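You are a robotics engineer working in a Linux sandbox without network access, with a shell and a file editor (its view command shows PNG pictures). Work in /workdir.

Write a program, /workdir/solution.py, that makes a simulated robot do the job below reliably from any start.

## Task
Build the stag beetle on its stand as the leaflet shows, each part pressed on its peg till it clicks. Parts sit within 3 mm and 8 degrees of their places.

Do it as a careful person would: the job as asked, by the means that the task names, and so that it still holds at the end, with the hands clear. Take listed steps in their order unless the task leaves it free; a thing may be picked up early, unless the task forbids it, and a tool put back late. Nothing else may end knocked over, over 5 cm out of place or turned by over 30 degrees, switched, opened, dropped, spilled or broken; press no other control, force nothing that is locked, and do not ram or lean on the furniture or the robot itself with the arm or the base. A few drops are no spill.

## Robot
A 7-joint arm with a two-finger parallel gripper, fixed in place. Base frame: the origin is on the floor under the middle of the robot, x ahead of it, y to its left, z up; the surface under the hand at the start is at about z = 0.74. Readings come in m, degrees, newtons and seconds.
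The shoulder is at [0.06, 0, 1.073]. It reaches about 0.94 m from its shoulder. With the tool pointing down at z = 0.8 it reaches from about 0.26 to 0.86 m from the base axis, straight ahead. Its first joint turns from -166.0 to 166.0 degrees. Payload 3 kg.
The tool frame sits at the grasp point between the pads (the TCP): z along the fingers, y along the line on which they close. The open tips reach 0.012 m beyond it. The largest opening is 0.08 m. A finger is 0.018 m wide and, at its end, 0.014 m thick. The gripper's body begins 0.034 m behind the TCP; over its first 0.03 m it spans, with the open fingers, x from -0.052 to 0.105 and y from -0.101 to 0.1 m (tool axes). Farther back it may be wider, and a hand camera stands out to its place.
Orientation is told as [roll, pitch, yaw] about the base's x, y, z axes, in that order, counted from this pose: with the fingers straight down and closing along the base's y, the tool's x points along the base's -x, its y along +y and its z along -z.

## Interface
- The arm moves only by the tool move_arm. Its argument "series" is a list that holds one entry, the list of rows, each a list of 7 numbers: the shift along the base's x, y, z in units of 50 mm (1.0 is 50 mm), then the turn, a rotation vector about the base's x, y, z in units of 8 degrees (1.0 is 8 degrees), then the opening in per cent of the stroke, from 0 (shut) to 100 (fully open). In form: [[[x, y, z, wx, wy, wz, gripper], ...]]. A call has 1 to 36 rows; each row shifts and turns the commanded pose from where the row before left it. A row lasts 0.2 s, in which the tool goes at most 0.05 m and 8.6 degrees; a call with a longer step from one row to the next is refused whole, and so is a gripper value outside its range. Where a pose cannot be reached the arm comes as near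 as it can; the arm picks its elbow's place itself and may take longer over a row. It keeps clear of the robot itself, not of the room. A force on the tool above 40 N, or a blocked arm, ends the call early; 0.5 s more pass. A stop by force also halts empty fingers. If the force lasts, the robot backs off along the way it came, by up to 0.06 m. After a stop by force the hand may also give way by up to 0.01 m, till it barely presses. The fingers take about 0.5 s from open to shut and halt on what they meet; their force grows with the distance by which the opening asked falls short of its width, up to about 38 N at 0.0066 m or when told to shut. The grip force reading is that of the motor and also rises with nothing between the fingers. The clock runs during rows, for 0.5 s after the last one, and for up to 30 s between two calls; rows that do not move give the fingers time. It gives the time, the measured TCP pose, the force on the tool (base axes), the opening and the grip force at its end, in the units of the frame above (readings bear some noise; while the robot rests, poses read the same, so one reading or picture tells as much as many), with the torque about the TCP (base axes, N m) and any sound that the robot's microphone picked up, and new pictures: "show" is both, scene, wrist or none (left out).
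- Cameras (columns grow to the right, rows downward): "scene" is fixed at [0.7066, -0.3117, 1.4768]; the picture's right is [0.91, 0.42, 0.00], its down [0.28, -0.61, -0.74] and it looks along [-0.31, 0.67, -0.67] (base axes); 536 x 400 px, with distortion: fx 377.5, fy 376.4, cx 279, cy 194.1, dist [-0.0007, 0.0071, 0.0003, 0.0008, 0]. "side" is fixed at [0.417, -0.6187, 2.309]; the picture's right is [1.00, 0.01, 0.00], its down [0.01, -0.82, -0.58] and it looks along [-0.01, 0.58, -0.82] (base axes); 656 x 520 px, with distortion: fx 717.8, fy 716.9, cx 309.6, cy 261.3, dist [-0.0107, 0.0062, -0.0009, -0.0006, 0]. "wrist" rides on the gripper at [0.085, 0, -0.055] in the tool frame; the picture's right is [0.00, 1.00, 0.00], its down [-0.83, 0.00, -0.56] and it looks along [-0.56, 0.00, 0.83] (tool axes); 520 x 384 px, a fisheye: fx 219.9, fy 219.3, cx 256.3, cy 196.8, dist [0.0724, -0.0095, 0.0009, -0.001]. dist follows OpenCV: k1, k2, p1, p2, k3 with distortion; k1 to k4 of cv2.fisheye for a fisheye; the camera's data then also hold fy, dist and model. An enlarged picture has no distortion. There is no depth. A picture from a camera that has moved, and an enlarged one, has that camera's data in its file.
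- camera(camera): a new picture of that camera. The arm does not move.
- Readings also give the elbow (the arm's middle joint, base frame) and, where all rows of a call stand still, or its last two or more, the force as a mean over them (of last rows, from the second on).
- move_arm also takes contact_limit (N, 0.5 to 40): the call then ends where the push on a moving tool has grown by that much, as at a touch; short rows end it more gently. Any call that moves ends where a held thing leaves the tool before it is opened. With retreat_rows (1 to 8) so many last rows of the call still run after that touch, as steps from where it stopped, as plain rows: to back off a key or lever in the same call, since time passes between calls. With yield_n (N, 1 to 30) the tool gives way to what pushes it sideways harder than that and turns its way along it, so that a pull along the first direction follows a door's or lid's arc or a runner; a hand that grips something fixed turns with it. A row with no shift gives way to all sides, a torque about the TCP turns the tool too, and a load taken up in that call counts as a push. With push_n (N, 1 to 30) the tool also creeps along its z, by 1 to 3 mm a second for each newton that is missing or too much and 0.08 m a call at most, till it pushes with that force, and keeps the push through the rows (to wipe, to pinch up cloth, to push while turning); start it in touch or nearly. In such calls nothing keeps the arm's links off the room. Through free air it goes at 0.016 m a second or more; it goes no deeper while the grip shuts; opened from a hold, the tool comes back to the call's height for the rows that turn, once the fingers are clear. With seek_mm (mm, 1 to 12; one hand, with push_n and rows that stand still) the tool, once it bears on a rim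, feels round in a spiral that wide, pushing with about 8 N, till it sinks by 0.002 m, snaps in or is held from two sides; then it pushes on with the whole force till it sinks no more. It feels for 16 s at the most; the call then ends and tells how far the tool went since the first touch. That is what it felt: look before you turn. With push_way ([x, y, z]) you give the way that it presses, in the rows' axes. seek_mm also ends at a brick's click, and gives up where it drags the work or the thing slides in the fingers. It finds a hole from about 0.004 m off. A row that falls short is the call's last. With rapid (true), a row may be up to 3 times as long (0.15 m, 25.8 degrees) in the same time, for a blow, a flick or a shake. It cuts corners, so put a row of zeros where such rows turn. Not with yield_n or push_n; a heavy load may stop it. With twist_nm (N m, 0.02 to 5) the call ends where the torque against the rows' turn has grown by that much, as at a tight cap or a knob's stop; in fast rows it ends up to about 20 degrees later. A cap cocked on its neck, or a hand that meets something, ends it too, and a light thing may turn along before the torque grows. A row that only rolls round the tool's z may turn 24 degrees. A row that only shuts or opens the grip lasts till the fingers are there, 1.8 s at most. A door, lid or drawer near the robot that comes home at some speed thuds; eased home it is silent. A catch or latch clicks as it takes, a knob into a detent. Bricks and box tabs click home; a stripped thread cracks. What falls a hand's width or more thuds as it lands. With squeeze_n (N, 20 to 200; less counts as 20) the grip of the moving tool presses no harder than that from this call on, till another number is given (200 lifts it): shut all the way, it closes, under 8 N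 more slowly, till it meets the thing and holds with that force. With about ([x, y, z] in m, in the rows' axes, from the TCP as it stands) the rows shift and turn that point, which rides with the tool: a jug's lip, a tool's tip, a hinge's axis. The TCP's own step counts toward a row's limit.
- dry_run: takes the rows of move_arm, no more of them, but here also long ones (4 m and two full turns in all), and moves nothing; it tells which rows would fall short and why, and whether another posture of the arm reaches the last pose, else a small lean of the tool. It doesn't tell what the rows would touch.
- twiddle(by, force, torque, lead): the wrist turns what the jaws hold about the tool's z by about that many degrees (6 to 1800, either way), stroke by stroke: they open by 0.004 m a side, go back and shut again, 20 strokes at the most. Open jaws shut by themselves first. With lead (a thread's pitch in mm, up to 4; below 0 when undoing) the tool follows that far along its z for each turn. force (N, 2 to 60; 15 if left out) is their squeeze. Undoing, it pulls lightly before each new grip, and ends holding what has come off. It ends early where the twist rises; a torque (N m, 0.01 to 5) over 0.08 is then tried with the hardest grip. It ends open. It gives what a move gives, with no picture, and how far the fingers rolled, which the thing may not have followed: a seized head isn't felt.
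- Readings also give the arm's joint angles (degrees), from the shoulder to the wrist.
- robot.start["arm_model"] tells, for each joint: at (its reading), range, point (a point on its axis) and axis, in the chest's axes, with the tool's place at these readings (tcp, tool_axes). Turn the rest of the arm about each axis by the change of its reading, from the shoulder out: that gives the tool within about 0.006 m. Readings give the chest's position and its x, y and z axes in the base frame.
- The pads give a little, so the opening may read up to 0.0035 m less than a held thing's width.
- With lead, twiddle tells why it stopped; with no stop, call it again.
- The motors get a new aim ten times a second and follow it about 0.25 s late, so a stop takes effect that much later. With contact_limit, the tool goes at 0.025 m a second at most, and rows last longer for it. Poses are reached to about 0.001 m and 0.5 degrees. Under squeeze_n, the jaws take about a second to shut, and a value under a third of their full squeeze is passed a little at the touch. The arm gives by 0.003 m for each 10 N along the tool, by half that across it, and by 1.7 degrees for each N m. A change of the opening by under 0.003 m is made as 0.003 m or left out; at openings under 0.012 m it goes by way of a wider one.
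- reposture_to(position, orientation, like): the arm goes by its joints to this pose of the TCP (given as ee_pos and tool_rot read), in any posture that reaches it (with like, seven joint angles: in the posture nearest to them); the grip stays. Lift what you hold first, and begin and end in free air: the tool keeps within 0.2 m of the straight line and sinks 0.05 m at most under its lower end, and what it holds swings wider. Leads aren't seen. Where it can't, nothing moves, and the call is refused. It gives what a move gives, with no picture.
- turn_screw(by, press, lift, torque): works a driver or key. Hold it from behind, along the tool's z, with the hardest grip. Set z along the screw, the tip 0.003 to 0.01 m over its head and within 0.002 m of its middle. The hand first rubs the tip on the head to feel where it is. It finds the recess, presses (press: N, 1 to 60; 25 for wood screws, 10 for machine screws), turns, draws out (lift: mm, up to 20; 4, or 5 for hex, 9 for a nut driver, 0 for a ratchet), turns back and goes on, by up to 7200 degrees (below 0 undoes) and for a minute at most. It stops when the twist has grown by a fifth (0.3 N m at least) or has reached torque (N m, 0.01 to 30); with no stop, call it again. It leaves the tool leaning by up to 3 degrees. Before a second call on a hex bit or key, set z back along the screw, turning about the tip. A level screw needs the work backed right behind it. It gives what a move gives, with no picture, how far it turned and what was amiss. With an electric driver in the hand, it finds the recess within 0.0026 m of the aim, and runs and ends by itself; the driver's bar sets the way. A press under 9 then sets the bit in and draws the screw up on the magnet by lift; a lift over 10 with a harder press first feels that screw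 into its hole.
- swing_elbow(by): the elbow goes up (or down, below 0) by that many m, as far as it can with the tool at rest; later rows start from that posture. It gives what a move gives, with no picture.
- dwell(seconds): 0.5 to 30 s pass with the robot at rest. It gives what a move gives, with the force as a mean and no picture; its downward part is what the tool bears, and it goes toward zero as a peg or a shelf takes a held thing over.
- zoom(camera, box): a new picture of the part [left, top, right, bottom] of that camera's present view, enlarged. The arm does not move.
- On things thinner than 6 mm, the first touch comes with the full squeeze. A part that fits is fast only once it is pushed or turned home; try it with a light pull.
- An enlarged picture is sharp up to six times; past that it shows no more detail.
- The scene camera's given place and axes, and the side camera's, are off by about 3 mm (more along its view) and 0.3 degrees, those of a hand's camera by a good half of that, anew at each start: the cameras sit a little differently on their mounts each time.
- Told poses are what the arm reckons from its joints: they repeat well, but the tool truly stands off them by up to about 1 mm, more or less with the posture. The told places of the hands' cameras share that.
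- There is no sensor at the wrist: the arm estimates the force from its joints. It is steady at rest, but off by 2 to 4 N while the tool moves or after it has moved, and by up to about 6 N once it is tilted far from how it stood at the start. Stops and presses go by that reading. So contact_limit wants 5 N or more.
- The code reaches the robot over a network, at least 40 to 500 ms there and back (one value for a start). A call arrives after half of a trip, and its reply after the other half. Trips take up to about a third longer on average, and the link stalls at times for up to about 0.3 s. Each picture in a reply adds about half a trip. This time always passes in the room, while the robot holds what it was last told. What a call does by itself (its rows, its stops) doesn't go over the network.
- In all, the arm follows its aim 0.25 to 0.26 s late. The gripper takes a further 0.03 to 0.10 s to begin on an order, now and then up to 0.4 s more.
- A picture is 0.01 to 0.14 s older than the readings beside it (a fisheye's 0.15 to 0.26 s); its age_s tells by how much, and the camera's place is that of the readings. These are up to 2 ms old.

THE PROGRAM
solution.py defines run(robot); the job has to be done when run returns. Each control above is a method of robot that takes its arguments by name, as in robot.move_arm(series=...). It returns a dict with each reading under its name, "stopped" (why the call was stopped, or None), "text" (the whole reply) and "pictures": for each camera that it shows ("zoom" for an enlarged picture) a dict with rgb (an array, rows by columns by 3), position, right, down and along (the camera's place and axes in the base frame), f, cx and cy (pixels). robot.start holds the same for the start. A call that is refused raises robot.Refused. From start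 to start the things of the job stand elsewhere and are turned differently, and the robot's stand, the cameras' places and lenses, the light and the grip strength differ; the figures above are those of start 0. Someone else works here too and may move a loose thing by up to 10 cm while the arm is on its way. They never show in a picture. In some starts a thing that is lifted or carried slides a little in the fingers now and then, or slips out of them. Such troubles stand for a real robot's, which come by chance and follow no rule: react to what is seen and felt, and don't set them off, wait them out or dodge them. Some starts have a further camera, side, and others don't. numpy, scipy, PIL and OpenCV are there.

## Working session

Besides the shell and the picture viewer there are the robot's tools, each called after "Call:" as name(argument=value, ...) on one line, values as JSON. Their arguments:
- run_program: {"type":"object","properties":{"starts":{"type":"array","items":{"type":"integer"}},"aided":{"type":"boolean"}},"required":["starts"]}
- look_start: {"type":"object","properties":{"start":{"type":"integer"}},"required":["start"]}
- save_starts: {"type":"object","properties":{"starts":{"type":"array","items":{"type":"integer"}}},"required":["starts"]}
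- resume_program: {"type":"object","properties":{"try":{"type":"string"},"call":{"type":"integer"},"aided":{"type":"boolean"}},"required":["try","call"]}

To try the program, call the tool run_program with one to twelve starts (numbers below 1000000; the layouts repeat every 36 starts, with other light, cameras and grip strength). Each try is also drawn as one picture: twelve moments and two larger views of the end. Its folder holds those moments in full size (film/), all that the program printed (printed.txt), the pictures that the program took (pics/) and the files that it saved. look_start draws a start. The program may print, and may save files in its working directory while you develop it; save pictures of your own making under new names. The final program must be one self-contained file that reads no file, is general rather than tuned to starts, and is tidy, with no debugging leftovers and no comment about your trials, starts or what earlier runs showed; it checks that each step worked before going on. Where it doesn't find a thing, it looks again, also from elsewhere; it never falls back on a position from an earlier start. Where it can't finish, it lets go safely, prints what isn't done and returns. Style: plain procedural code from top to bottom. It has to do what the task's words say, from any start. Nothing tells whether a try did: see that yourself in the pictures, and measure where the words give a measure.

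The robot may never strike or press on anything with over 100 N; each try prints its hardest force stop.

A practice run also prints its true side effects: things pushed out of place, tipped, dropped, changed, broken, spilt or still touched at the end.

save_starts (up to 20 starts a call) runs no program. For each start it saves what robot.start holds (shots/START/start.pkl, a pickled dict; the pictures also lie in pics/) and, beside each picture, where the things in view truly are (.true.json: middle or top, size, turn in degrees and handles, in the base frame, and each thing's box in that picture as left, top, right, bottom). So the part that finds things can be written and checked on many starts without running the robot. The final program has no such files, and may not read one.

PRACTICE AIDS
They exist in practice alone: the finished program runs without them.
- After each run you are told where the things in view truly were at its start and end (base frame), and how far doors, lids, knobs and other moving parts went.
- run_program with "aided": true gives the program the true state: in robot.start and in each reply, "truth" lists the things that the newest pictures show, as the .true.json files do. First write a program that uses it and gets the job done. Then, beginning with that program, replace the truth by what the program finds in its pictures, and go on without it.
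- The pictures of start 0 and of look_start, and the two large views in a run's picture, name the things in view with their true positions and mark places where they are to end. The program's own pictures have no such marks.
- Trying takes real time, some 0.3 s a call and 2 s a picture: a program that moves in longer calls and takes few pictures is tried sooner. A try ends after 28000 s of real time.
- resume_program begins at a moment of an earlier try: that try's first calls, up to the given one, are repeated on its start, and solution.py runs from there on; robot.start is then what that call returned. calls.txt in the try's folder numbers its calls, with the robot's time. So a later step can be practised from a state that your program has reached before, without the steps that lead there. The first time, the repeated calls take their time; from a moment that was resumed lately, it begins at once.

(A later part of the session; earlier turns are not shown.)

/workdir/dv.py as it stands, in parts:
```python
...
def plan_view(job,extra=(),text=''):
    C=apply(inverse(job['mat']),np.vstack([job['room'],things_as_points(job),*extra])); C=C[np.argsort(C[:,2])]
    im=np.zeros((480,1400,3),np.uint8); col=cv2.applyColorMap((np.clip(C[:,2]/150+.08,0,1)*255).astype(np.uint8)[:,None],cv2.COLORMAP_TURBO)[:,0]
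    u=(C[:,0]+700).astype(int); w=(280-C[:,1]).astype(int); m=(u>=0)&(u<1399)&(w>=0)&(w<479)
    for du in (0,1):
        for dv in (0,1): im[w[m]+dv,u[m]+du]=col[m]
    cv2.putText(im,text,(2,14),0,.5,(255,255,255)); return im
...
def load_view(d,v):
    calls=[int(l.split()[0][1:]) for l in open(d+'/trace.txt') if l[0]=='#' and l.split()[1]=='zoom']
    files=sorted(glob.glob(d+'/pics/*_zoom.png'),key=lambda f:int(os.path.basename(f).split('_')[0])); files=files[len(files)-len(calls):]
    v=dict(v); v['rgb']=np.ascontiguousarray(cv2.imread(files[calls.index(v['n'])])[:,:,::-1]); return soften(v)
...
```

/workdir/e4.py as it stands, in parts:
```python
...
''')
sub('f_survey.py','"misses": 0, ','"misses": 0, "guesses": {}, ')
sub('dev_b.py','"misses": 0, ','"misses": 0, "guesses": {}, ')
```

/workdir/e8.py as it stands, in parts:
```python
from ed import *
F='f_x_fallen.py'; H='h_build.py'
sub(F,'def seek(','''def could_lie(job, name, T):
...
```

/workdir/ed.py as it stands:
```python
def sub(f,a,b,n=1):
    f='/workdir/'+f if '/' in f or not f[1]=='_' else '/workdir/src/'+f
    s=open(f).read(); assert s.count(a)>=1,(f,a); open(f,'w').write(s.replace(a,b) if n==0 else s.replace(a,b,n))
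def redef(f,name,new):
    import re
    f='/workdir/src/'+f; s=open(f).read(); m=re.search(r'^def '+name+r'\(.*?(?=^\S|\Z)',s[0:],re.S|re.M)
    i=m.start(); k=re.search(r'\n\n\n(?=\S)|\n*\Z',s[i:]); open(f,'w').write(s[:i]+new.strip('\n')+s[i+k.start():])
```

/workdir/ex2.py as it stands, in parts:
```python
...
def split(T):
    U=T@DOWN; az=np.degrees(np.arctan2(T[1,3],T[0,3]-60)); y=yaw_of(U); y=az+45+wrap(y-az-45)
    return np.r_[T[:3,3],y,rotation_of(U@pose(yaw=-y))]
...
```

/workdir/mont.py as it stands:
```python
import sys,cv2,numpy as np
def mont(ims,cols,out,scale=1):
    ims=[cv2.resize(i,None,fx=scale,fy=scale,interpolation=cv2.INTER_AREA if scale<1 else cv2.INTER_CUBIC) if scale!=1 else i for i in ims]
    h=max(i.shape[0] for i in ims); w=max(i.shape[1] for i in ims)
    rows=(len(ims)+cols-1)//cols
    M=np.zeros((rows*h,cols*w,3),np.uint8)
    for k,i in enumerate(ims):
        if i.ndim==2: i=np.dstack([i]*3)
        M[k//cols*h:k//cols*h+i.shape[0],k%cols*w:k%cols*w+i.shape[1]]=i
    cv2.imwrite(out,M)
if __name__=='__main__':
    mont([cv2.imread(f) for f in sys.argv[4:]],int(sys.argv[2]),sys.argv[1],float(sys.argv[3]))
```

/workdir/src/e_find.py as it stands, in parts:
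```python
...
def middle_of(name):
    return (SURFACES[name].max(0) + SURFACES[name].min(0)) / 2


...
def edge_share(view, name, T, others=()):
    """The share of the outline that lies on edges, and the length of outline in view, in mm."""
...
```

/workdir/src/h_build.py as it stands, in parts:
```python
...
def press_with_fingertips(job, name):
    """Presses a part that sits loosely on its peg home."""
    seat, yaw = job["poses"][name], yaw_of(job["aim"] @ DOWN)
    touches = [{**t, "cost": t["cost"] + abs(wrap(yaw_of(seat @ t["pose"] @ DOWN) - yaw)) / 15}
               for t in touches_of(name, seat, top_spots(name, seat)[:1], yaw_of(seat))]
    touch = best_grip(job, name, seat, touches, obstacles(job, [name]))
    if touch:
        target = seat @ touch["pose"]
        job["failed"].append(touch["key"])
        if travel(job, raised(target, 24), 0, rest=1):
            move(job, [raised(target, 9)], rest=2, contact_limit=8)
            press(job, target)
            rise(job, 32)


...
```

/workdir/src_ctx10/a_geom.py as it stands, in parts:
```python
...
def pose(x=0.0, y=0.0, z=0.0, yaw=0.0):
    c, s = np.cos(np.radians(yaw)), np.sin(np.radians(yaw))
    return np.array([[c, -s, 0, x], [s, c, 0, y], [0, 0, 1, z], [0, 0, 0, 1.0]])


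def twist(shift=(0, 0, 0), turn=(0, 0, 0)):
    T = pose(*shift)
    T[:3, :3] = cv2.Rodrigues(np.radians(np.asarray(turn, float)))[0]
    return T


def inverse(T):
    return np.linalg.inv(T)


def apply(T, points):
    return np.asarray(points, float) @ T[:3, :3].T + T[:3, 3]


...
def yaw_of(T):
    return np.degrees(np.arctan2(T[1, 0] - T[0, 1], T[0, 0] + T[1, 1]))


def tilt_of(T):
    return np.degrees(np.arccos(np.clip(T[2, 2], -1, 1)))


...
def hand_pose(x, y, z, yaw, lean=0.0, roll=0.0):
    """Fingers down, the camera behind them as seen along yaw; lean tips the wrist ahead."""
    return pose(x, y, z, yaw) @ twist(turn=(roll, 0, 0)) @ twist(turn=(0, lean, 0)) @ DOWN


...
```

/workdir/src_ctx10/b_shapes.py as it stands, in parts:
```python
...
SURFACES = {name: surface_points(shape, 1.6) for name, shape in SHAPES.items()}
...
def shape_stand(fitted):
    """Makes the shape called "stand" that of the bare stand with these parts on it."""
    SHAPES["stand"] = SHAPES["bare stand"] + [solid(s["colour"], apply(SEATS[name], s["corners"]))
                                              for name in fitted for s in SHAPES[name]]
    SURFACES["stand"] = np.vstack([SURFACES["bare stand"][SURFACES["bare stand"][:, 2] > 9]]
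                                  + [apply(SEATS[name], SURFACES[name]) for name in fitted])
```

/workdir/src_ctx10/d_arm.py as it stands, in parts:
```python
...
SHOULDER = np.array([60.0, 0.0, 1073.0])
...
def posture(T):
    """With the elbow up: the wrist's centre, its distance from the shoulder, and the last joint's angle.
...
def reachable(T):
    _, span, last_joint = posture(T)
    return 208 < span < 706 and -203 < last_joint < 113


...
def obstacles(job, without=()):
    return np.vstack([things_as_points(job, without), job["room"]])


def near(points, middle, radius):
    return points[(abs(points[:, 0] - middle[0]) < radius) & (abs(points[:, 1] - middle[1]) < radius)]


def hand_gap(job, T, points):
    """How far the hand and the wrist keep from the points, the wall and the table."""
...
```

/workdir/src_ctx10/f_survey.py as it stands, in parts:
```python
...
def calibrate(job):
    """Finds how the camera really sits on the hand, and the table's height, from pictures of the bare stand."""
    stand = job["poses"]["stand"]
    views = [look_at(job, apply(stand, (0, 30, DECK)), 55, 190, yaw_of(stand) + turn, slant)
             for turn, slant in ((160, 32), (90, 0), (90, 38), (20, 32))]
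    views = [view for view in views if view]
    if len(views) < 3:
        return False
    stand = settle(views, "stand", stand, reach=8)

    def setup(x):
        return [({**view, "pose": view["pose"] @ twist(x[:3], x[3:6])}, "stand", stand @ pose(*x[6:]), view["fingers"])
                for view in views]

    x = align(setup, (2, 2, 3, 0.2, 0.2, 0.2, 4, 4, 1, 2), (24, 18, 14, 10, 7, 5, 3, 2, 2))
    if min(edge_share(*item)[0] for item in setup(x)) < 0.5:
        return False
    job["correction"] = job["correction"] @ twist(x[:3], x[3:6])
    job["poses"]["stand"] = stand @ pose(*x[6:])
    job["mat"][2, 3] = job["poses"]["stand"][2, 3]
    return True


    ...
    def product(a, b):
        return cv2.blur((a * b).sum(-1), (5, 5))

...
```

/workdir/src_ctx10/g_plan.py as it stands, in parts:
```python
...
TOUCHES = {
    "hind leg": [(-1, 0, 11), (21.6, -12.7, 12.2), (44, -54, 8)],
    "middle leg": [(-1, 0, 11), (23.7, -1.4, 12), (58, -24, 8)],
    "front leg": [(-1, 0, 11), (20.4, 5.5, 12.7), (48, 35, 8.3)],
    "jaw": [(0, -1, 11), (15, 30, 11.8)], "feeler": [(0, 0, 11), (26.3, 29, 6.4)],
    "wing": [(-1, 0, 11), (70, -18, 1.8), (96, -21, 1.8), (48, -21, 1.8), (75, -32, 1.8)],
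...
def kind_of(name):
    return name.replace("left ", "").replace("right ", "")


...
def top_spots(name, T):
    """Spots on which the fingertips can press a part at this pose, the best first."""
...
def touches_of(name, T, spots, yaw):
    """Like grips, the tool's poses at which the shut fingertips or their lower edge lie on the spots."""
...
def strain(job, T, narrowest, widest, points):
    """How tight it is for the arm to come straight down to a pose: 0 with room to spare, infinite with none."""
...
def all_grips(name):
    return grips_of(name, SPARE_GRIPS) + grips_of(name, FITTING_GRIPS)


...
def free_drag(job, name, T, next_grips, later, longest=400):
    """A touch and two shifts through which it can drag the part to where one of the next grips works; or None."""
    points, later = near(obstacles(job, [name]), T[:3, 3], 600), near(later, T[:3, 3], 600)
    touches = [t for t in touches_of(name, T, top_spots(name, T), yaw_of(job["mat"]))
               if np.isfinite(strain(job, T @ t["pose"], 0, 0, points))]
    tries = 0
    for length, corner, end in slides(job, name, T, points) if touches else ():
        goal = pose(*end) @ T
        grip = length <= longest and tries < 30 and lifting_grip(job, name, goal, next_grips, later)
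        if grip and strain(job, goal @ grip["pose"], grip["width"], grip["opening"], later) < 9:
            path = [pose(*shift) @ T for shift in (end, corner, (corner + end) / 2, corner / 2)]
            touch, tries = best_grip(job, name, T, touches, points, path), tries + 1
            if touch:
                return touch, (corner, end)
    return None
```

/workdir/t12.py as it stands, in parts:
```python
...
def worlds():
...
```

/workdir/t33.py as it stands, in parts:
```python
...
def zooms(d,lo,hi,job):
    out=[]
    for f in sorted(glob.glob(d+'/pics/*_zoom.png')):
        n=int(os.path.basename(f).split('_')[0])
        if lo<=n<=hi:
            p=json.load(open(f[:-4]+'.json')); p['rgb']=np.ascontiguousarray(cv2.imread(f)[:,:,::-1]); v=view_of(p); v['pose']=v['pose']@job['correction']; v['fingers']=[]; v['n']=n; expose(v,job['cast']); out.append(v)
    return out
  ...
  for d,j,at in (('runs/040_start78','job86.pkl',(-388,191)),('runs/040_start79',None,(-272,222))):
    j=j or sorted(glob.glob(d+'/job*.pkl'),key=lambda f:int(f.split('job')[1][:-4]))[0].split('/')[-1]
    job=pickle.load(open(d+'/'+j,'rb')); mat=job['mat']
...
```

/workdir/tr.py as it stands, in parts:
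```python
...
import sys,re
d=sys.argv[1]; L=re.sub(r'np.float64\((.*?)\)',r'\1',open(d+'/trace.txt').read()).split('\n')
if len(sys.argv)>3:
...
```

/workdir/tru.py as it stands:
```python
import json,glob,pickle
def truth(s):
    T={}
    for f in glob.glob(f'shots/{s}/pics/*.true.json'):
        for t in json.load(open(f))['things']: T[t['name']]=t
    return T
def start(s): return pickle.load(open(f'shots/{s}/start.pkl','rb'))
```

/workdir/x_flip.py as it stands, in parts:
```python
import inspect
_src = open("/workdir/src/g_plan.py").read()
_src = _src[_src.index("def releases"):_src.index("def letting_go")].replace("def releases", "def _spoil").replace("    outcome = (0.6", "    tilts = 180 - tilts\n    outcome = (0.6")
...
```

View /workdir/v/a.png

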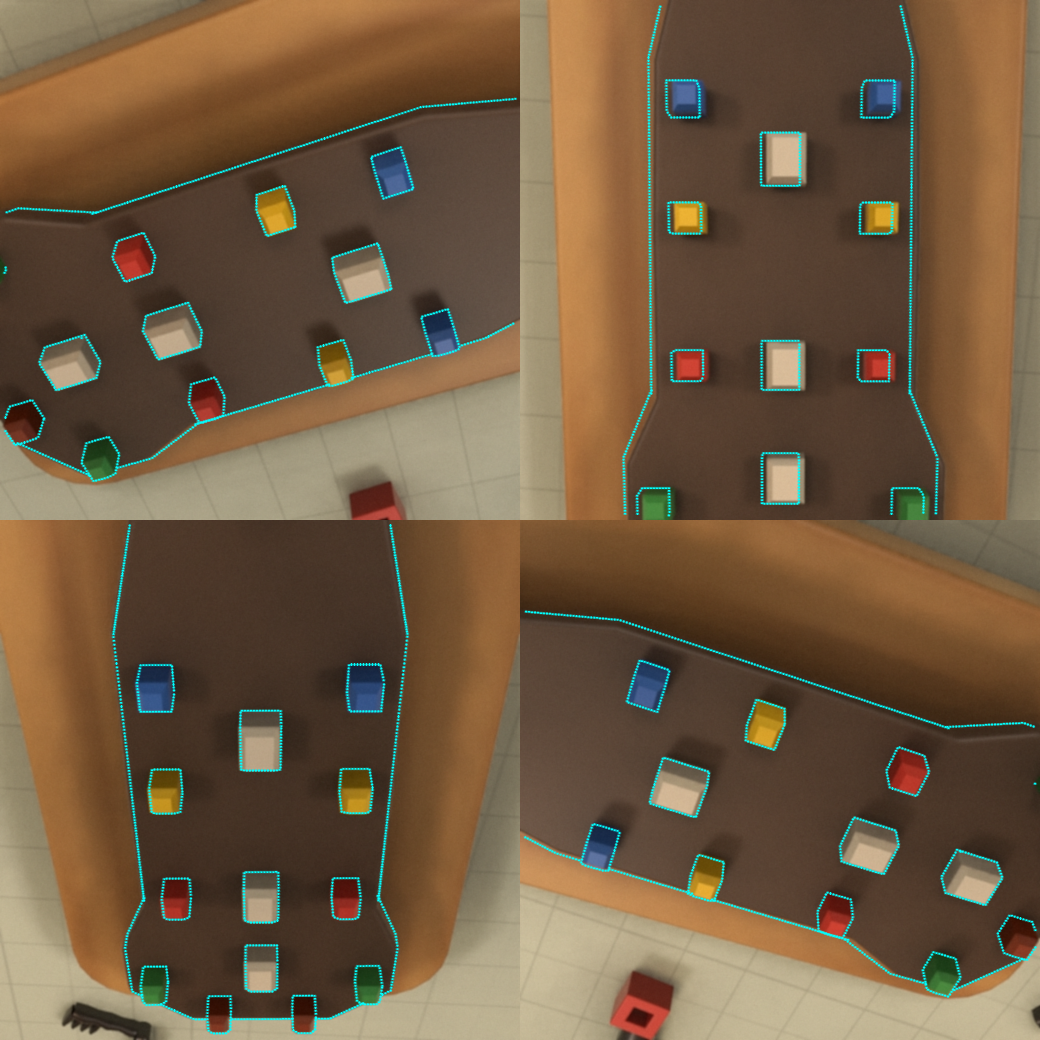

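```bash
cd /workdir && cat > t49.py <<'E'
from t33 import *
for d in sys.argv[1:]:
    J=sorted(glob.glob(d+'/job*.pkl'),key=lambda f:int(f.split('job')[1][:-4]))
    if not J: continue
    job=pickle.load(open(J[0],'rb')); shape_stand([])
    calls=[l for l in open(d+'/trace.txt')]; n=[i for i,l in enumerate(calls) if l.startswith('survey')][0]
    Z=[l for l in calls[:n] if ' zoom ' in l]; V=zooms(d,0,45,job)[:len(Z)][-4:]
    print(d,[round(float(edge_share(v,'stand',job['poses']['stand'])[0]),2) for v in V],flush=True)
E
python3 t49.py runs/04[245]_start*; cat > t50.py <<'E'
exec(open('dv.py').read())
job=pickle.load(open(sys.argv[1],'rb')); shape_stand(job['fitted']); name=sys.argv[2]
T=job['poses'][name]; P=obstacles(job,[name]); m=apply(T,middle_of(name))
print(apply(inverse(job['mat']),m).round(),np.linalg.norm((m-SHOULDER)[:2]).round(),yaw_of(T)-yaw_of(job['mat']),apply(inverse(job['mat']),SHOULDER).round())
G=all_grips(name); print('reachable grips',[(g['key'][1:],round(g['cost']),round(strain(job,T@g['pose'],g['width'],g['opening'],P),1)) for g in G if reachable(T@g['pose'])][:20])
U=touches_of(name,T,top_spots(name,T),yaw_of(job['mat'])); R=[t for t in U if reachable(T@t['pose'])]
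print('touches',len(U),len(R),[(t['key'][1:],round(t['cost']),round(strain(job,T@t['pose'],0,0,P),1),round(posture(T@t['pose'])[1]),round(hand_gap(job,T@t['pose'],P))) for t in R][:30])
im=plan_view(job); c=apply(inverse(job['mat']),m); cv2.circle(im,(int(c[0]+700),int(280-c[1])),45,(255,255,255)); cv2.imwrite('v/a.png',im)
E
python3 t50.py runs/045_start97/job234.pkl "left jaw"
```

```text
runs/042_start80 [0.86, 0.87, 0.94, 0.76]
runs/042_start81 [0.82, 0.88, 0.93, 0.79]
runs/042_start82 [0.78, 0.81, 0.91, 0.78]
runs/042_start83 [0.83, 0.85, 0.94, 0.76]
runs/042_start84 [0.89, 0.88, 0.94, 0.77]
runs/042_start86 [0.83, 0.91, 0.94, 0.77]
runs/044_start83 [0.82, 0.85, 0.95, 0.77]
runs/044_start84 [0.9, 0.81, 0.94, 0.78]
runs/044_start87 [0.83, 0.82, 0.95, 0.77]
runs/044_start89 [0.8, 0.75, 0.93, 0.71]
runs/044_start90 [0.81, 0.85, 0.95, 0.75]
runs/044_start91 [0.86, 0.86, 0.9, 0.77]
runs/045_start100 [0.85, 0.86, 0.93, 0.79]
runs/045_start101 [0.84, 0.85, 0.94, 0.77]
runs/045_start91 [0.87, 0.88, 0.94, 0.75]
runs/045_start92 [0.8, 0.83, 0.88, 0.78]
runs/045_start93 [0.77, 0.9, 0.94, 0.77]
runs/045_start94 [0.77, 0.88, 0.94, 0.78]
runs/045_start96 [0.74, 0.85, 0.84, 0.77]
runs/045_start97 [0.79, 0.85, 0.92, 0.79]
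runs/045_start98 [0.84, 0.86, 0.94, 0.78]
[-261.  210.    6.] 769.0 191.90975612415767 [-177. -555.  333.]
reachable grips [((0, -2.5, 90), 4, inf), ((0, -2.5, 90), 8, inf), ((0, -2.5, 90), 12, inf), ((0, -2.5, 90), 16, inf), ((0, -2.5, 90), 20, inf), ((0, -2.5, 270), 8, inf), ((0, -2.5, 270), 4, inf), ((-7.5, 16, 124), 23, inf), ((-7.5, 16, 304), 11, inf), ((-7.5, 16, 304), 7, inf), ((-11, 44, 90), 6, inf), ((-11, 44, 90), 10, inf), ((-11, 44, 90), 14, inf), ((-11, 44, 90), 18, inf), ((-11, 44, 90), 22, inf), ((-11, 44, 90), 26, inf), ((-11, 44, 270), 14, inf), ((-11, 44, 270), 10, inf), ((-11, 44, 270), 6, inf), ((0, -2.5, 90), 4, inf)]
touches 576 238 [((0, 0, -1), 30, inf, 695, -64), ((0, 0, -1), 20, inf, 702, -68), ((0, 0, -1), 30, inf, 682, -54), ((0, 0, -1), 20, inf, 693, -60), ((0, 0, -1), 30, inf, 671, -42), ((0, 0, -1), 20, inf, 686, -49), ((0, 0, -1), 10, inf, 705, -57), ((0, 0, -1), 30, inf, 662, -27), ((0, 0, -1), 20, inf, 679, -35), ((0, 0, -1), 10, inf, 702, -44), ((0, 0, -1), 30, inf, 655, -17), ((0, 0, -1), 20, inf, 674, -24), ((0, 0, -1), 10, inf, 700, -30), ((0, 0, -1), 30, inf, 651, -24), ((0, 0, -1), 20, inf, 671, -24), ((0, 0, -1), 10, inf, 698, -30), ((0, 1, -1), 30, inf, 648, -24), ((0, 1, -1), 20, inf, 669, -24), ((0, 1, -1), 10, inf, 697, -27), ((0, 1, -1), 30, inf, 648, -24), ((0, 1, -1), 20, inf, 669, -23), ((0, 1, -1), 10, inf, 697, -30), ((0, 1, -1), 30, inf, 649, -24), ((0, 1, -1), 20, inf, 670, -23), ((0, 1, -1), 10, inf, 698, -30), ((0, 1, -1), 30, inf, 653, -27), ((0, 1, -1), 20, inf, 673, -35), ((0, 1, -1), 10, inf, 699, -44), ((0, 1, -1), 30, inf, 659, -42), ((0, 1, -1), 20, inf, 677, -49)]
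```

View /workdir/v/a.png

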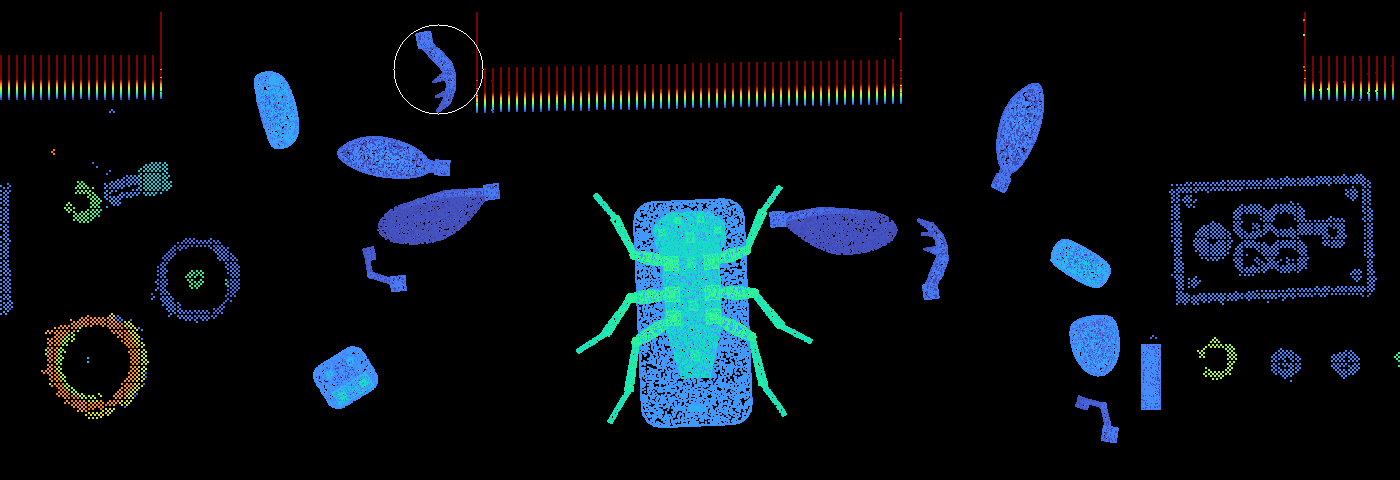

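```bash
cd /workdir && cat > t51.py <<'E'
exec(open('dv.py').read())
job=pickle.load(open(sys.argv[1],'rb')); shape_stand(job['fitted']); name=sys.argv[2]
T=job['poses'][name]; P=obstacles(job,[name]); P=near(P,T[:3,3],450)
spots=list(top_spots(name,T))+list(top_spots(name,T@twist(turn=(1.01,0,0))))
for k,s in enumerate(spots):
    out=[]
    for h,l,r in product(range(0,360,10),(-30,-20,-10,0,12,26,38,46,55),(0,-20,20)):
        U=hand_pose(*s,yaw_of(job['mat'])+h,l,r)@pose(9*np.sign(l),0,-12)
        if reachable(U): out.append((round(hand_gap(job,U,P)),h,l,r,round(posture(U)[1]),strain(job,U,0,0,P)))
    print(k,apply(inverse(T),s).round(),apply(inverse(job['mat']),s).round(),sorted([o for o in out if o[3]==0],reverse=True)[:3],sorted(out,reverse=True)[:2])
E
python3 t51.py runs/045_start97/job234.pkl "left jaw" | sed 's/np.float64//g'; grep -n '"jaw"' -A8 src/b_shapes.py | head -40
```

```text
0 [-0. -1. 11.] [-276.  242.   11.] [(-8, 240, 55, 0, 640, inf), (-15, 250, 55, 0, 634, inf), (-17, 270, 46, 0, 632, inf)] [(-8, 240, 55, 0, 640, inf), (-8, 240, 55, -20, 631, inf)]
1 [-15.  30.  12.] [-255.  214.   12.] [(6, 240, 55, 0, 613, (17.361127883997305)), (3, 230, 55, 0, 623, inf), (0, 250, 55, 0, 607, inf)] [(6, 240, 55, 0, 613, (17.361127883997305)), (3, 230, 55, 0, 623, inf)]
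2 [-16.  31.  12.] [-254.  214.   12.] [(6, 240, 55, 0, 612, (19.107778197436897)), (3, 230, 55, 0, 623, inf), (0, 250, 55, 0, 607, inf)] [(6, 240, 55, 0, 612, (19.107778197436897)), (3, 230, 55, 0, 623, inf)]
3 [-7. 20. 12.] [-265.  223.   12.] [(4, 240, 55, 0, 621, (23.03239756616269)), (-3, 250, 55, 0, 615, inf), (-3, 240, 46, 0, 625, inf)] [(4, 240, 55, 0, 621, (23.03239756616269)), (-3, 250, 55, 20, 626, inf)]
4 [-6. 43.  7.] [-261.  200.    7.] [(5, 240, 46, 0, 606, (22.23229911673502)), (4, 250, 46, 0, 600, (22.588456083319784)), (2, 230, 46, 0, 617, inf)] [(5, 240, 46, 0, 606, (22.23229911673502)), (4, 250, 46, 0, 600, (22.588456083319784))]
5 [-15.  53.  11.] [-250.  192.   11.] [(5, 260, 46, 0, 584, (21.290101692895792)), (1, 250, 46, 0, 589, inf), (-1, 260, 38, 0, 590, inf)] [(5, 260, 46, 0, 584, (21.290101692895792)), (2, 270, 46, 20, 588, inf)]
6 [ 3.  6. 11.] [-278.  234.   11.] [(0, 240, 55, 0, 634, inf), (-9, 250, 55, 0, 628, inf), (-10, 240, 46, 0, 638, inf)] [(0, 240, 55, 0, 634, inf), (-4, 240, 55, -20, 625, inf)]
7 [-1. 58.  5.] [-263.  184.    5.] [(5, 60, -30, 0, 607, (22.495284678203355)), (3, 260, 38, 0, 587, inf), (3, 60, -20, 0, 624, inf)] [(5, 60, -20, -20, 665, (21.88860188153501)), (5, 60, -30, 0, 607, (22.495284678203355))]
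8 [ 0. 72.  6.] [-261.  170.    5.] [(9, 260, 26, 0, 589, (10.35559969290797)), (7, 70, -20, 0, 605, (13.762977260696253)), (6, 270, 38, 0, 571, (18.98665533931009))] [(11, 70, -20, -20, 637, (4.107295134013462)), (11, 60, -20, -20, 651, (2.4309157091049656))]
73:             "jaw": ("rust", 11.5, 94), "feeler": ("green", 28, 82)}
74-BODY_PEGS = {"abdomen": -42, "thorax": 8, "neck shield": 51, "head": 76}
75-DECK = 36
76-
77-RIGHT_PARTS = {
78-    "hind leg": leg("blue",
79-                    [(6.7, -3.9, 3.6, 10.3), (13.9, -8.1, 5.3, 11.7), (21.6, -12.7, 6.0, 12.2),
80-                     (29.2, -17.2, 5.4, 11.1), (36.1, -21.3, 3.9, 9.5)], (37.7, -22.2, 4.0, 0, 9.1),
81-                    [(38.5, -26.3, 2.5, 8.2), (47.2, -70.2, 3.9, 7.8)],
--
93:    "jaw": hub("rust")
94-    + limb("rust", [(0.8, 6.2, 4.6, 11.1), (9.2, 18.4, 6.0, 12.4), (16.3, 30.8, 5.5, 11.7), (17.8, 41.8, 4.9, 11.3),
95-                    (16.2, 52.1, 4.1, 10.1), (9.1, 64.8, 3.6, 7.6), (-1.8, 72.5, 0.7, 4.2)])
96-    + limb("rust", [(12.8, 39.8, 4.0, 11.1), (-0.1, 43.0, 0.3, 2.8)])
97-    + limb("rust", [(12.1, 55.9, 1.8, 5.8), (-0.5, 58.3, 0.6, 3.6)]),
98-    "feeler": leg("green", [(6.7, 2.6, 2.3, 9.2), (25.9, 10.3, 2.3, 8.2)], (27.0, 10.7, 2.8, 0, 8.4),
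99-                  [(27.5, 13.3, 1.8, 6.2), (29.0, 25.8, 1.7, 5.8)], [(25.6, 25.9, 4.7, 6.8), (27.5, 37.1, 5.0, 4.7)]),
100-    "wing": hub("amber")
101-    + limb("ochre", [(6.9, 1.0, 3.3, 11.0), (45.0, 4.5, 3.1, 8.3), (74.0, 1.2, 1.7, 6.2), (96.7, -3.7, 1.0, 3.0)])
```

```bash
cd /workdir && ls shots | tr '\n' ' '; cat tru.py | head -30; cat t21.py
```

```text
0 1 10 11 12 13 14 15 16 17 18 19 2 20 21 22 23 24 25 26 27 28 29 3 30 31 32 33 34 35 4 5 6 7 8 9 import json,glob,pickle
def truth(s):
    T={}
    for f in glob.glob(f'shots/{s}/pics/*.true.json'):
        for t in json.load(open(f))['things']: T[t['name']]=t
    return T
def start(s): return pickle.load(open(f'shots/{s}/start.pkl','rb'))
# state at planner failures -> fails.pkl
src=open('t14.py').read().replace("            if n in job['poses']:\n","            if n in job['poses']:\n                pickle.dump((job,n),open(f'fail{s}.pkl','wb'))\n")
exec(src)
```

```bash
cd /workdir && cat t14.py; python3 - <<'E'
import tru
for s in (25,19,20):
    T=tru.truth(s); print(s,[(n[-9:],[round(c,3) for c in t['centre'][:2]],round(t['yaw'])) for n,t in T.items() if n in('beetle stand','left jaw','beetle head','left wing case','name plate')])
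E
```

```text
exec(open('t12.py').read().split("if __name__")[0])
# planner simulation with ideal handling
LINE=[]
def take_hold(job,name,grip): job['tool']=job['aim']=job['poses'][name]@grip['pose']; return True
def move(job,targets,*a,**k):
    if targets: job['tool']=job['aim']=targets[-1]
    return True
def pick_up(job,name,grip):
    T=job['poses'][name]; c=grip['cost']+strain(job,T@grip['pose'],grip['width'],grip['opening'],obstacles(job,[name]))
    if c>38: LINE.append(f'{short(name)} c{c:.0f}')
    job['held']=name; job['grip']=grip; job['source']=job['poses'].pop(name); return True
def lay_down(job,spot): LINE.append(short(job['held'])+' st'); job['poses'][job['held']]=spot; job['held']=None
def drag(job,name,touch,sh): LINE.append(f"{short(name)} dr{np.linalg.norm(sh[0]):.0f}+{np.linalg.norm(sh[1]-sh[0]):.0f}/{touch['cost']:.0f}"); job['poses'][name]=pose(*sh[1])@job['poses'][name]
def set_in_place(job,name):
    if kind_of(name) in LET_GO:
        seat=job['poses']['stand']@SEATS[name]; t=best_grip(job,name,seat,touches_of(name,TOUCHES[kind_of(name)][:1]),obstacles(job))
        if not t or t['cost']>13: LINE.append(f"{short(name)} press {t and t['cost']}")
    job['held']=None; job['fitted'].append(name); shape_stand(job['fitted']); return True
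def find(job,name): return name in job['poses']
for s,job in worlds():
    if len(sys.argv)>1 and str(s) not in sys.argv[1:]: continue
    t=time.time(); job.update({"on peg":None,"misses":0},failed=[],lost=set(),pulled=0.,fitted=[],held=None); shape_stand([]); LINE.clear(); mat=job['mat']; pulled=0
    for n in ORDER:
        for _ in range(10):
            ok=n in job['fitted'] or work_on(job,n)
            if abs(job['pulled']-pulled)>1: pulled=job['pulled']; LINE.append(f'pull {pulled:.0f} at {short(n)}')
            if not ok or n in job['fitted']: break
        if n not in job['fitted']:
            if n in job['poses']:
                T=job['poses'].pop(n); LINE.append(f"FAIL {short(n)} {len(placing_grips(job,n,job['poses']['stand'],obstacles(job)))} {apply(inverse(mat)@T,middle_of(n))[:2].round()} {yaw_of(inverse(mat)@T):.0f} d{np.linalg.norm((apply(T,middle_of(n))-SHOULDER)[:2]):.0f}")
            job['fitted'].append(n); shape_stand(job['fitted'])
    print(s,f'{time.time()-t:.0f}s',' | '.join(LINE),flush=True)
25 [('tle stand', [0.551, 0.251], -43), ('etle head', [0.4, 0.689], -121), ('ame plate', [0.829, -0.119], -135), ('left jaw', [0.541, 0.602], 146), ('wing case', [0.448, 0.573], -47)]
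19 [('tle stand', [0.3, 0.503], -45), ('etle head', [0.081, 0.82], 133), ('ame plate', [0.602, 0.174], 45), ('left jaw', [0.19, 0.691], -43), ('wing case', [0.205, 0.837], 49)]
20 [('tle stand', [0.47, 0.124], -88), ('etle head', [0.365, 0.494], 11), ('ame plate', [0.424, -0.287], -142), ('left jaw', [0.645, 0.572], 37), ('wing case', [0.685, 0.432], -98)]
```

```bash
cd /workdir && cat t12.py | head -40; cat > t52.py <<'E'
exec(open('dv.py').read())
for d in sorted(glob.glob('runs/0[34]*_start*'),key=lambda d:int(d.split('start')[1])%36):
    J=sorted(glob.glob(d+'/job*.pkl'),key=lambda f:int(f.split('job')[1][:-4]))
    if not J or int(J[0].split('job')[1][:-4])>45: continue
    job=pickle.load(open(J[0],'rb')); R=apply(inverse(job['mat']),job['room']); F=R[(abs(R[:,2])<1.5)&(R[:,1]>150)&(abs(R[:,0])<330)]
    l,r=F[:,0].min(),F[:,0].max(); s=int(d.split('start')[1])
    print(s%36,s,round(l),round(r),round(F[F[:,0]<l+20][:,1].min()),round(F[F[:,0]>r-20][:,1].min()),apply(inverse(job['mat']),SHOULDER)[:2].round(),end=' | ')
E
python3 t52.py
```

```text
exec(open('dv.py').read())
def worlds():
    done=set()
    for s,job,V,E in jobs():
        P=true_poses(tru.truth(s))
        for n in P: job['poses'].setdefault(n,P[n])
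        done.add(s); yield s,job
        last=job
    nb=apply(inverse(last['mat']),last['room']); nb=nb[(nb[:,1]<150)|(abs(nb[:,0])>400)]
    if not os.path.exists('sv2.pkl'):
        out={}
        for s,(mat,V,S) in pickle.load(open('sv.pkl','rb')).items():
            for v in V: soften(v)
            job={'mat':mat,'wall':250,'poses':{'stand':S}}; find_wall(job,V); job['poses'].update(recognise(V,job['mat'],ORDER,job['poses']))
            job['room']=np.vstack([find_leaflets(V,job['mat']),apply(job['mat'],nb)]); out[s]=job
        pickle.dump(out,open('sv2.pkl','wb'))
    for s,job in pickle.load(open('sv2.pkl','rb')).items():
        if s not in done: done.add(s); yield s,job
    M=pickle.load(open('mats.pkl','rb')); xs=np.arange(-210,211,4)
    for s in range(36):
        if s not in done: yield s,{'mat':M[s],'wall':266,'poses':true_poses(tru.truth(s)),'room':apply(M[s],np.vstack([nb,leaflet(xs,0*xs+176)]))}
short=lambda n:''.join(w[:2] for w in n.split())
if __name__=='__main__':
  for s,job in worlds():
    if len(sys.argv)>1 and str(s) not in sys.argv[1:]: continue
    t=time.time(); job['failed']=[]; shape_stand([]); fitted=[]; line=[]; home=job['poses']['stand']; mat=job['mat']
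    if len(job['poses']) not in (16,20): line.append('missing '+str([n for n in ORDER if n not in job['poses']]))
    for back in range(0,90,10):
        S=pose(*-back*mat[:3,1])@home
        if all(min([g['cost'] for g in placing_grips(job,n,S,job['room'])]+[99])<20 for n in ORDER[4:10]+['head']): break
    for n in ORDER:
        if n=='left front leg': job['poses']['stand']=S
        pts=obstacles(job,[n]); G=sorted(placing_grips(job,n,job['poses']['stand'],pts),key=lambda g:g['cost'])
        if not G: line.append(short(n)+' NOPLACE')
        elif n in job['poses']:
            T=job['poses'][n]; g=best_grip(job,n,T,G,pts)
            if not g:
                g=best_grip(job,n,T,all_grips(n),pts)
                if not g: line.append(f"{short(n)} NOPICK {apply(inverse(mat)@T,middle_of(n))[:2].round()} {yaw_of(inverse(mat)@T):.0f} d{np.linalg.norm((apply(T,middle_of(n))-SHOULDER)[:2]):.0f}")
                else: line.append(short(n)+(' st' if free_spot(job,n,T,g,G) is not None else ' NOSPOT'))
0 72 -208 220 160 160 [  69. -559.] | 1 1 -216 212 184 172 [  76. -489.] | 1 1 -216 212 184 172 [  76. -489.] | 1 1 -216 212 185 172 [  76. -490.] | 2 2 -216 212 178 176 [  75. -557.] | 2 2 -216 212 178 175 [  75. -556.] | 3 75 -232 192 184 174 [  76. -509.] | 3 3 -236 188 186 175 [  73. -506.] | 4 4 -296 172 162 177 [  20. -506.] | 4 76 -292 172 161 174 [  20. -507.] | 5 77 -176 252 163 167 [  24. -559.] | 5 77 -176 252 163 168 [  24. -559.] | 6 78 -208 216 181 181 [ -78. -559.] | 7 79 -228 196 179 171 [ 137. -436.] | 8 80 -176 252 166 166 [ 178. -489.] | 8 80 -172 252 165 165 [ 179. -490.] | 9 81 -208 216 181 181 [ 178. -541.] | 10 82 -212 216 182 182 [  68. -556.] | 11 83 -200 224 169 170 [  75. -558.] | 11 83 -204 224 169 170 [  75. -557.] | 12 84 -208 220 182 182 [  82. -438.]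 | 12 84 -204 220 182 182 [  82. -440.] | 13 49 -208 216 181 181 [ 178. -489.] | 14 86 -196 232 169 185 [ 127. -458.] | 15 87 -236 188 160 160 [ 121. -557.] | 16 52 -216 212 181 181 [ 114. -557.] | 17 89 -216 212 157 179 [  70. -557.] | 18 90 -208 216 181 181 [ 170. -456.] | 19 91 -216 212 164 178 [ 171. -556.] | 19 91 -216 212 163 178 [ 171. -557.] | 20 92 -212 216 182 164 [ 118. -438.] | 21 93 -220 208 184 170 [  17. -556.] | 22 94 -232 196 183 183 [ 123. -507.] | 24 96 -208 220 181 181 [  21. -557.] | 25 97 -224 200 169 177 [-177. -555.] | 26 98 -228 200 181 186 [ 124. -440.] | 27 63 -220 208 181 182 [ 127. -508.] | 27 63 -220 264 181 181 [ 127. -507.] | 28 100 -208 220 180 171 [ 122. -504.] | 29 101 -208 216 160 160 [  66. -556.] | 30 66 -212 212 182 182 [  69. -557.] | 31 67 -212 212 180 180 [ 124. -591.] | 31 67 -212 212 180 180 [ 124. -591.] | 34 70 -184 244 175 168 [-126. -508.] | 
```

```bash
cd /workdir && cat > e1.py <<'E'
from ed import *
sub('f_survey.py','if min(edge_share(*item)[0] for item in setup(x)) < 0.5:','if np.mean([edge_share(*item)[0] for item in setup(x)]) < 0.5:')
sub('g_plan.py','''"jaw": [(0, -1, 11), (15, 30, 11.8)], "feeler": [(0, 0, 11), (26.3, 29, 6.4)],''','''"jaw": [(0, -1, 11), (15, 30, 11.8), (16, 52, 10.1), (9, 64.5, 7.6)], "feeler": [(0, 0, 11), (26.3, 29, 6.4)],''')
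redef('g_plan.py','top_spots','''
def firm_spots(name, T):
    """The spots of the table above on a part that lies upright at this pose."""
    return apply(T, np.multiply(TOUCHES[kind_of(name)], (-1 if name.startswith("left") else 1, 1, 1)))


def top_spots(name, T):
    """Spots all over the top of a part that lies any way round, from its middle outwards."""
    body, spots = apply(T, SURFACES[name]), []
    for point in sorted(body[::20], key=lambda p: np.linalg.norm(p - body.mean(0))):
        top = max(near(body, point, 3), key=lambda p: p[2])
        if all(np.linalg.norm(top - spot) > 14 for spot in spots):
            spots.append(top)
    return spots[:8]
''')
sub('h_build.py','top_spots(name, seat)[:1]','firm_spots(name, seat)[:1]')
sub('g_plan.py','''    touches = [t for t in touches_of(name, T, top_spots(name, T), yaw_of(job["mat"]))
               if np.isfinite(strain(job, T @ t["pose"], 0, 0, points))]
    tries = 0
''','''
    def usable(spots):
        return [t for t in touches_of(name, T, spots, yaw_of(job["mat"]))
                if np.isfinite(strain(job, T @ t["pose"], 0, 0, points))]

    touches, tries = (tilt_of(T) < 1 and usable(firm_spots(name, T))) or usable(top_spots(name, T)), 0
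''')
E
python3 e1.py; cat > t53.py <<'E'
# planner simulation from logged jobs: t53.py jobN.pkl...
src=open('t14.py').read().replace("for s,job in worlds():\n    if len(sys.argv)>1 and str(s) not in sys.argv[1:]: continue","for s in sys.argv[1:]:\n    job=pickle.load(open(s,'rb'))").replace("touches_of(name,TOUCHES[kind_of(name)][:1])","touches_of(name,seat,firm_spots(name,seat)[:1],yaw_of(seat))").replace('''job.update({"on peg":None,"misses":0},failed=[],lost=set(),pulled=0.,fitted=[],held=None); shape_stand([])''','''job.update({"on peg":None,"misses":0}); shape_stand(job["fitted"])''')
exec(src)
E
time python3 t53.py runs/045_start97/job234.pkl
```

```text
runs/045_start97/job234.pkl 23s leja dr0+100/36 | leja st | napl st
real	0m23.727s
user	0m25.800s
sys	0m0.072s
```

```bash
cd /workdir && python3 tr.py runs/045_start98 137 177 | grep -v "hold\|sight" | cut -c1-170; python3 tr.py runs/045_start94 | grep "^neck" | cut -c780-; python3 tr.py runs/045_start94 606 632 | cut -c1-170
```

```text
#137  rise<press_with_fingertips r4 t272 p[476.5,101.8,830.7] F[2,-1,1] w0.0
== left front leg real310s lost[] call137
  drag: left wing (0, 0, -1.0) lean0 cost0 at[-135, 95, 6]
#138  travel<close_in r13 t303 p[612.6,203.1,817.2] F[2,0,1] w0.0 q[12,29,7,118,-7,32,44]
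#140  close_in<drag r4 c8 t306 p[612,202,778.9] F[1,-1,3] w0.0
#142  drag<relocate r4 c8 t308 p[611.7,201.7,763.8] F[1,0,2] w0.0
#143  drag<relocate r5 t310 p[612.2,201.9,763.4] F[-1,-1,11] w0.0
#144  drag<relocate r31 c18 t311 p[612.9,213.6,763.4] F[2,0,0] w0.0 CONTACT4 [left wing (596,271,745,-90,0)]
#145  rise<drag r5 t313 p[612.5,213.3,813.4] F[1,-1,2] w0.0
  relocate left wing True
== left front leg real415s lost[] call145
  drag: left wing (0, 0, -1.0) lean0 cost0 at[-146, 96, 5]
#146  travel<close_in r6 t343 p[613,213.6,817.1] F[1,-1,1] w0.0 q[13,30,7,117,-6,32,45]
#148  close_in<drag r4 c8 t346 p[613.8,213.3,778.8] F[1,0,2] w0.0
#150  drag<relocate r4 c8 t348 p[613.1,214.7,763.8] F[3,-1,2] w0.0
#151  drag<relocate r5 t350 p[613.5,214.8,763.7] F[1,-2,9] w0.0
#152  drag<relocate r30 c18 t351 p[613.6,228,763.3] F[-1,-1,8] w0.0 CONTACT5 [left wing (597,285,746,-91,0)]
#153  rise<drag r5 t353 p[613.3,228,813.1] F[2,0,1] w0.0
  relocate left wing True
== left front leg real489s lost[] call153
  drag: left wing (0, 0, -1.0) lean0 cost0 at[-160, 98, 5]
#154  travel<close_in r6 t384 p[613.6,228,817.2] F[1,1,1] w0.0 q[15,31,6,116,-6,32,46]
#156  close_in<drag r4 c8 t387 p[614.3,227.8,779] F[1,-1,0] w0.0
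#158  drag<relocate r4 c8 t389 p[615.1,228.5,763.4] F[1,-1,1] w0.0
#159  drag<relocate r5 t391 p[615.6,228.5,763.6] F[-2,-3,10] w0.0
#160  drag<relocate r26 c18 t393 p[616.9,242.3,763.3] F[2,-1,1] w0.0 CONTACT5 [left wing (599,301,745,-91,0)]
#161  rise<drag r5 t394 p[616.5,242,812.9] F[2,-1,0] w0.0
  relocate left wing True
== left front leg real630s lost[] call161
  drag: left wing (0, 0, -1.0) lean0 cost0 at[-175, 101, 5]
#162  travel<close_in r6 t425 p[616.7,241.9,817] F[2,-0,0] w0.0 q[17,32,6,114,-6,33,47]
#164  close_in<drag r4 c8 t428 p[616.2,244.1,779.3] F[2,0,2] w0.0
#166  drag<relocate r4 c8 t430 p[616.8,243.8,763.6] F[1,-0,2] w0.0
#167  drag<relocate r5 t432 p[617.6,244.2,763.3] F[-2,-2,10] w0.0
#168  drag<relocate r22 c18 t434 p[617.4,272.4,763.4] F[1,0,2] w0.0 CONTACT8 [left wing (602,330,746,-93,0)]
#169  rise<drag r5 t435 p[617.1,272.4,813.2] F[0,-1,1] w0.0
  relocate left wing True
== left front leg real747s lost[] call169
  drag: left wing (0, 0, -1.0) lean-0 cost0 at[-205, 102, 5]
#170  travel<close_in r6 t462 p[617.7,272.4,817.2] F[1,-1,1] w0.0 q[20,33,6,111,-6,35,50]
#172  close_in<drag r4 c8 t465 p[617.8,272.2,778.6] F[1,-0,2] w0.0
#174  drag<relocate r4 c8 t467 p[616.5,271.9,763.8] F[1,-0,2] w0.0
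#175  drag<relocate r5 t469 p[616.9,272.1,763.4] F[-1,-2,11] w0.0
#176  drag<relocate r18 c18 t471 p[618.1,300.7,763.2] F[1,1,3] w0.0 CONTACT8 [left wing (605,359,745,-93,0)]
#177  rise<drag r5 t473 p[617.5,300.3,812.8] F[1,-0,2] w0.0
  relocate left wing True
== left front leg real820s lost[] call177
4,755,180,90) look HOLD FAILED |544 take(h0 l67) seek neck shield 0.49 at[506.0,195.0,754.0] tilt90 truth(507,194,755,180
#606  take_hold<pick_up r1 t1366 p[560.6,44.1,755.4] F[0,0,-1] w63.7
#607  pick_up<work_on r2 t1367 p[560.6,43.7,767.6] F[1,0,-3] w63.7 [name plate (561,44,760,-98,0)]
#608  travel<lower_onto_peg r36 t1375 p[225.8,351.1,818.9] F[0,1,-2] w63.7 q[65,7,-5,160,-29,5,48] [name plate (226,352,811,-49,0)]
#609  travel<lower_onto_peg r4 t1377 p[225.7,351.3,819] F[1,1,-2] w63.7 q[65,7,-5,160,-29,5,48]
    hold 0.85
    sight True rel[1.5,0,45.7][0.1,-0.2,0] grip[0.1,-0.1,0][-0.2,-0,0.2]
#611  lower_onto_peg<set_in_place r4 c8 t1380 p[224.5,352.7,783.8] F[1,0,-1] w63.7 [name plate (225,353,776,-49,0)]
    hold 0.84
    sight True rel[-0.4,0.5,10.5][0.1,-0.2,-0.8] grip[-0.1,-0.2,0][-0.2,0,0.2]
#613  wiggle_down<lower_onto_peg r3 c6 t1382 p[224.7,352,782.3] F[1,-0,-1] w63.7 [name plate (225,353,774,-49,0)]
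#614  wiggle_down<lower_onto_peg r3 c6 t1383 p[224.4,352.1,781.5] F[1,-0,-1] w63.7
#615  wiggle_down<lower_onto_peg r28 c12 t1389 p[224.2,351.5,774.8] F[0,-0,-1] w63.7 [name plate (225,352,767,-49,0)] [left hind leg (225,419,782,-49,0)]
    hold 0.73
    sight False rel[0.3,-3.8,1.4][-8.2,0.3,0.3] grip[1,-0.4,0.1][-0.4,8,-0.2]
#617  lower_onto_peg<set_in_place r7 t1392 p[225.1,352.5,818] F[0,1,-3] w63.7 [name plate (226,354,810,-50,8)]
    hold 0.71
    sight True rel[0.2,3.3,44.9][7.8,0.1,0] grip[-1.1,-0.7,0.3][-0.5,-0.1,-0.2]
#619  lower_onto_peg<set_in_place r4 c8 t1395 p[224.1,351.4,783.5] F[-1,1,-2] w63.7 [name plate (225,352,776,-50,0)]
    hold 0.86
    sight True rel[0.1,0.3,10][0.2,0.3,-1.1] grip[-0.3,-0.3,0.3][-0.5,-0,-0.2]
#621  wiggle_down<lower_onto_peg r3 c6 t1397 p[224.1,351.5,782.7] F[-1,1,-1] w63.7
#622  wiggle_down<lower_onto_peg r3 c6 t1398 p[224.1,351.6,781.4] F[-1,1,-1] w63.7 [name plate (225,352,774,-49,0)]
#623  wiggle_down<lower_onto_peg r28 c12 t1404 p[224,351.7,775.5] F[4,-0,1] w63.7 [name plate (224,352,768,-49,0)]
    hold 0.69
    sight True rel[1,1,2][0,-0.2,-0.2] grip[-0.8,-0.5,0.3][-0.5,-0,-0]
#625  press<lower_onto_peg r6 c30 t1407 p[224,351.6,774.6] F[1,1,7] w63.7
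#626  press<lower_onto_peg r5 c30 t1409 p[224,351.7,774.5] F[3,-2,13] w63.7
#627  press<lower_onto_peg r5 c30 t1410 p[224,351.7,773.5] F[3,-2,18] w63.7 HEARD snap [name plate (225,352,766,-49,0)]
#628  press<lower_onto_peg r2 t1411 p[224.1,351.7,773.5] F[1,1,4] w63.7
#629  rise<set_in_place r1 t1412 p[224,351.5,772.4] F[0,1,0] w72.7
#630  rise<set_in_place r4 t1414 p[224.3,351.3,804.6] F[-0,1,-3] w72.7
== name plate real1845s lost['stand'] call630
== left wing real1846s lost['stand'] call631
#632  travel<look_at r11 t1417 p[356.1,467,937.2] F[0,-1,-2] w72.7 q[43,24,13,103,1,77,15]
```

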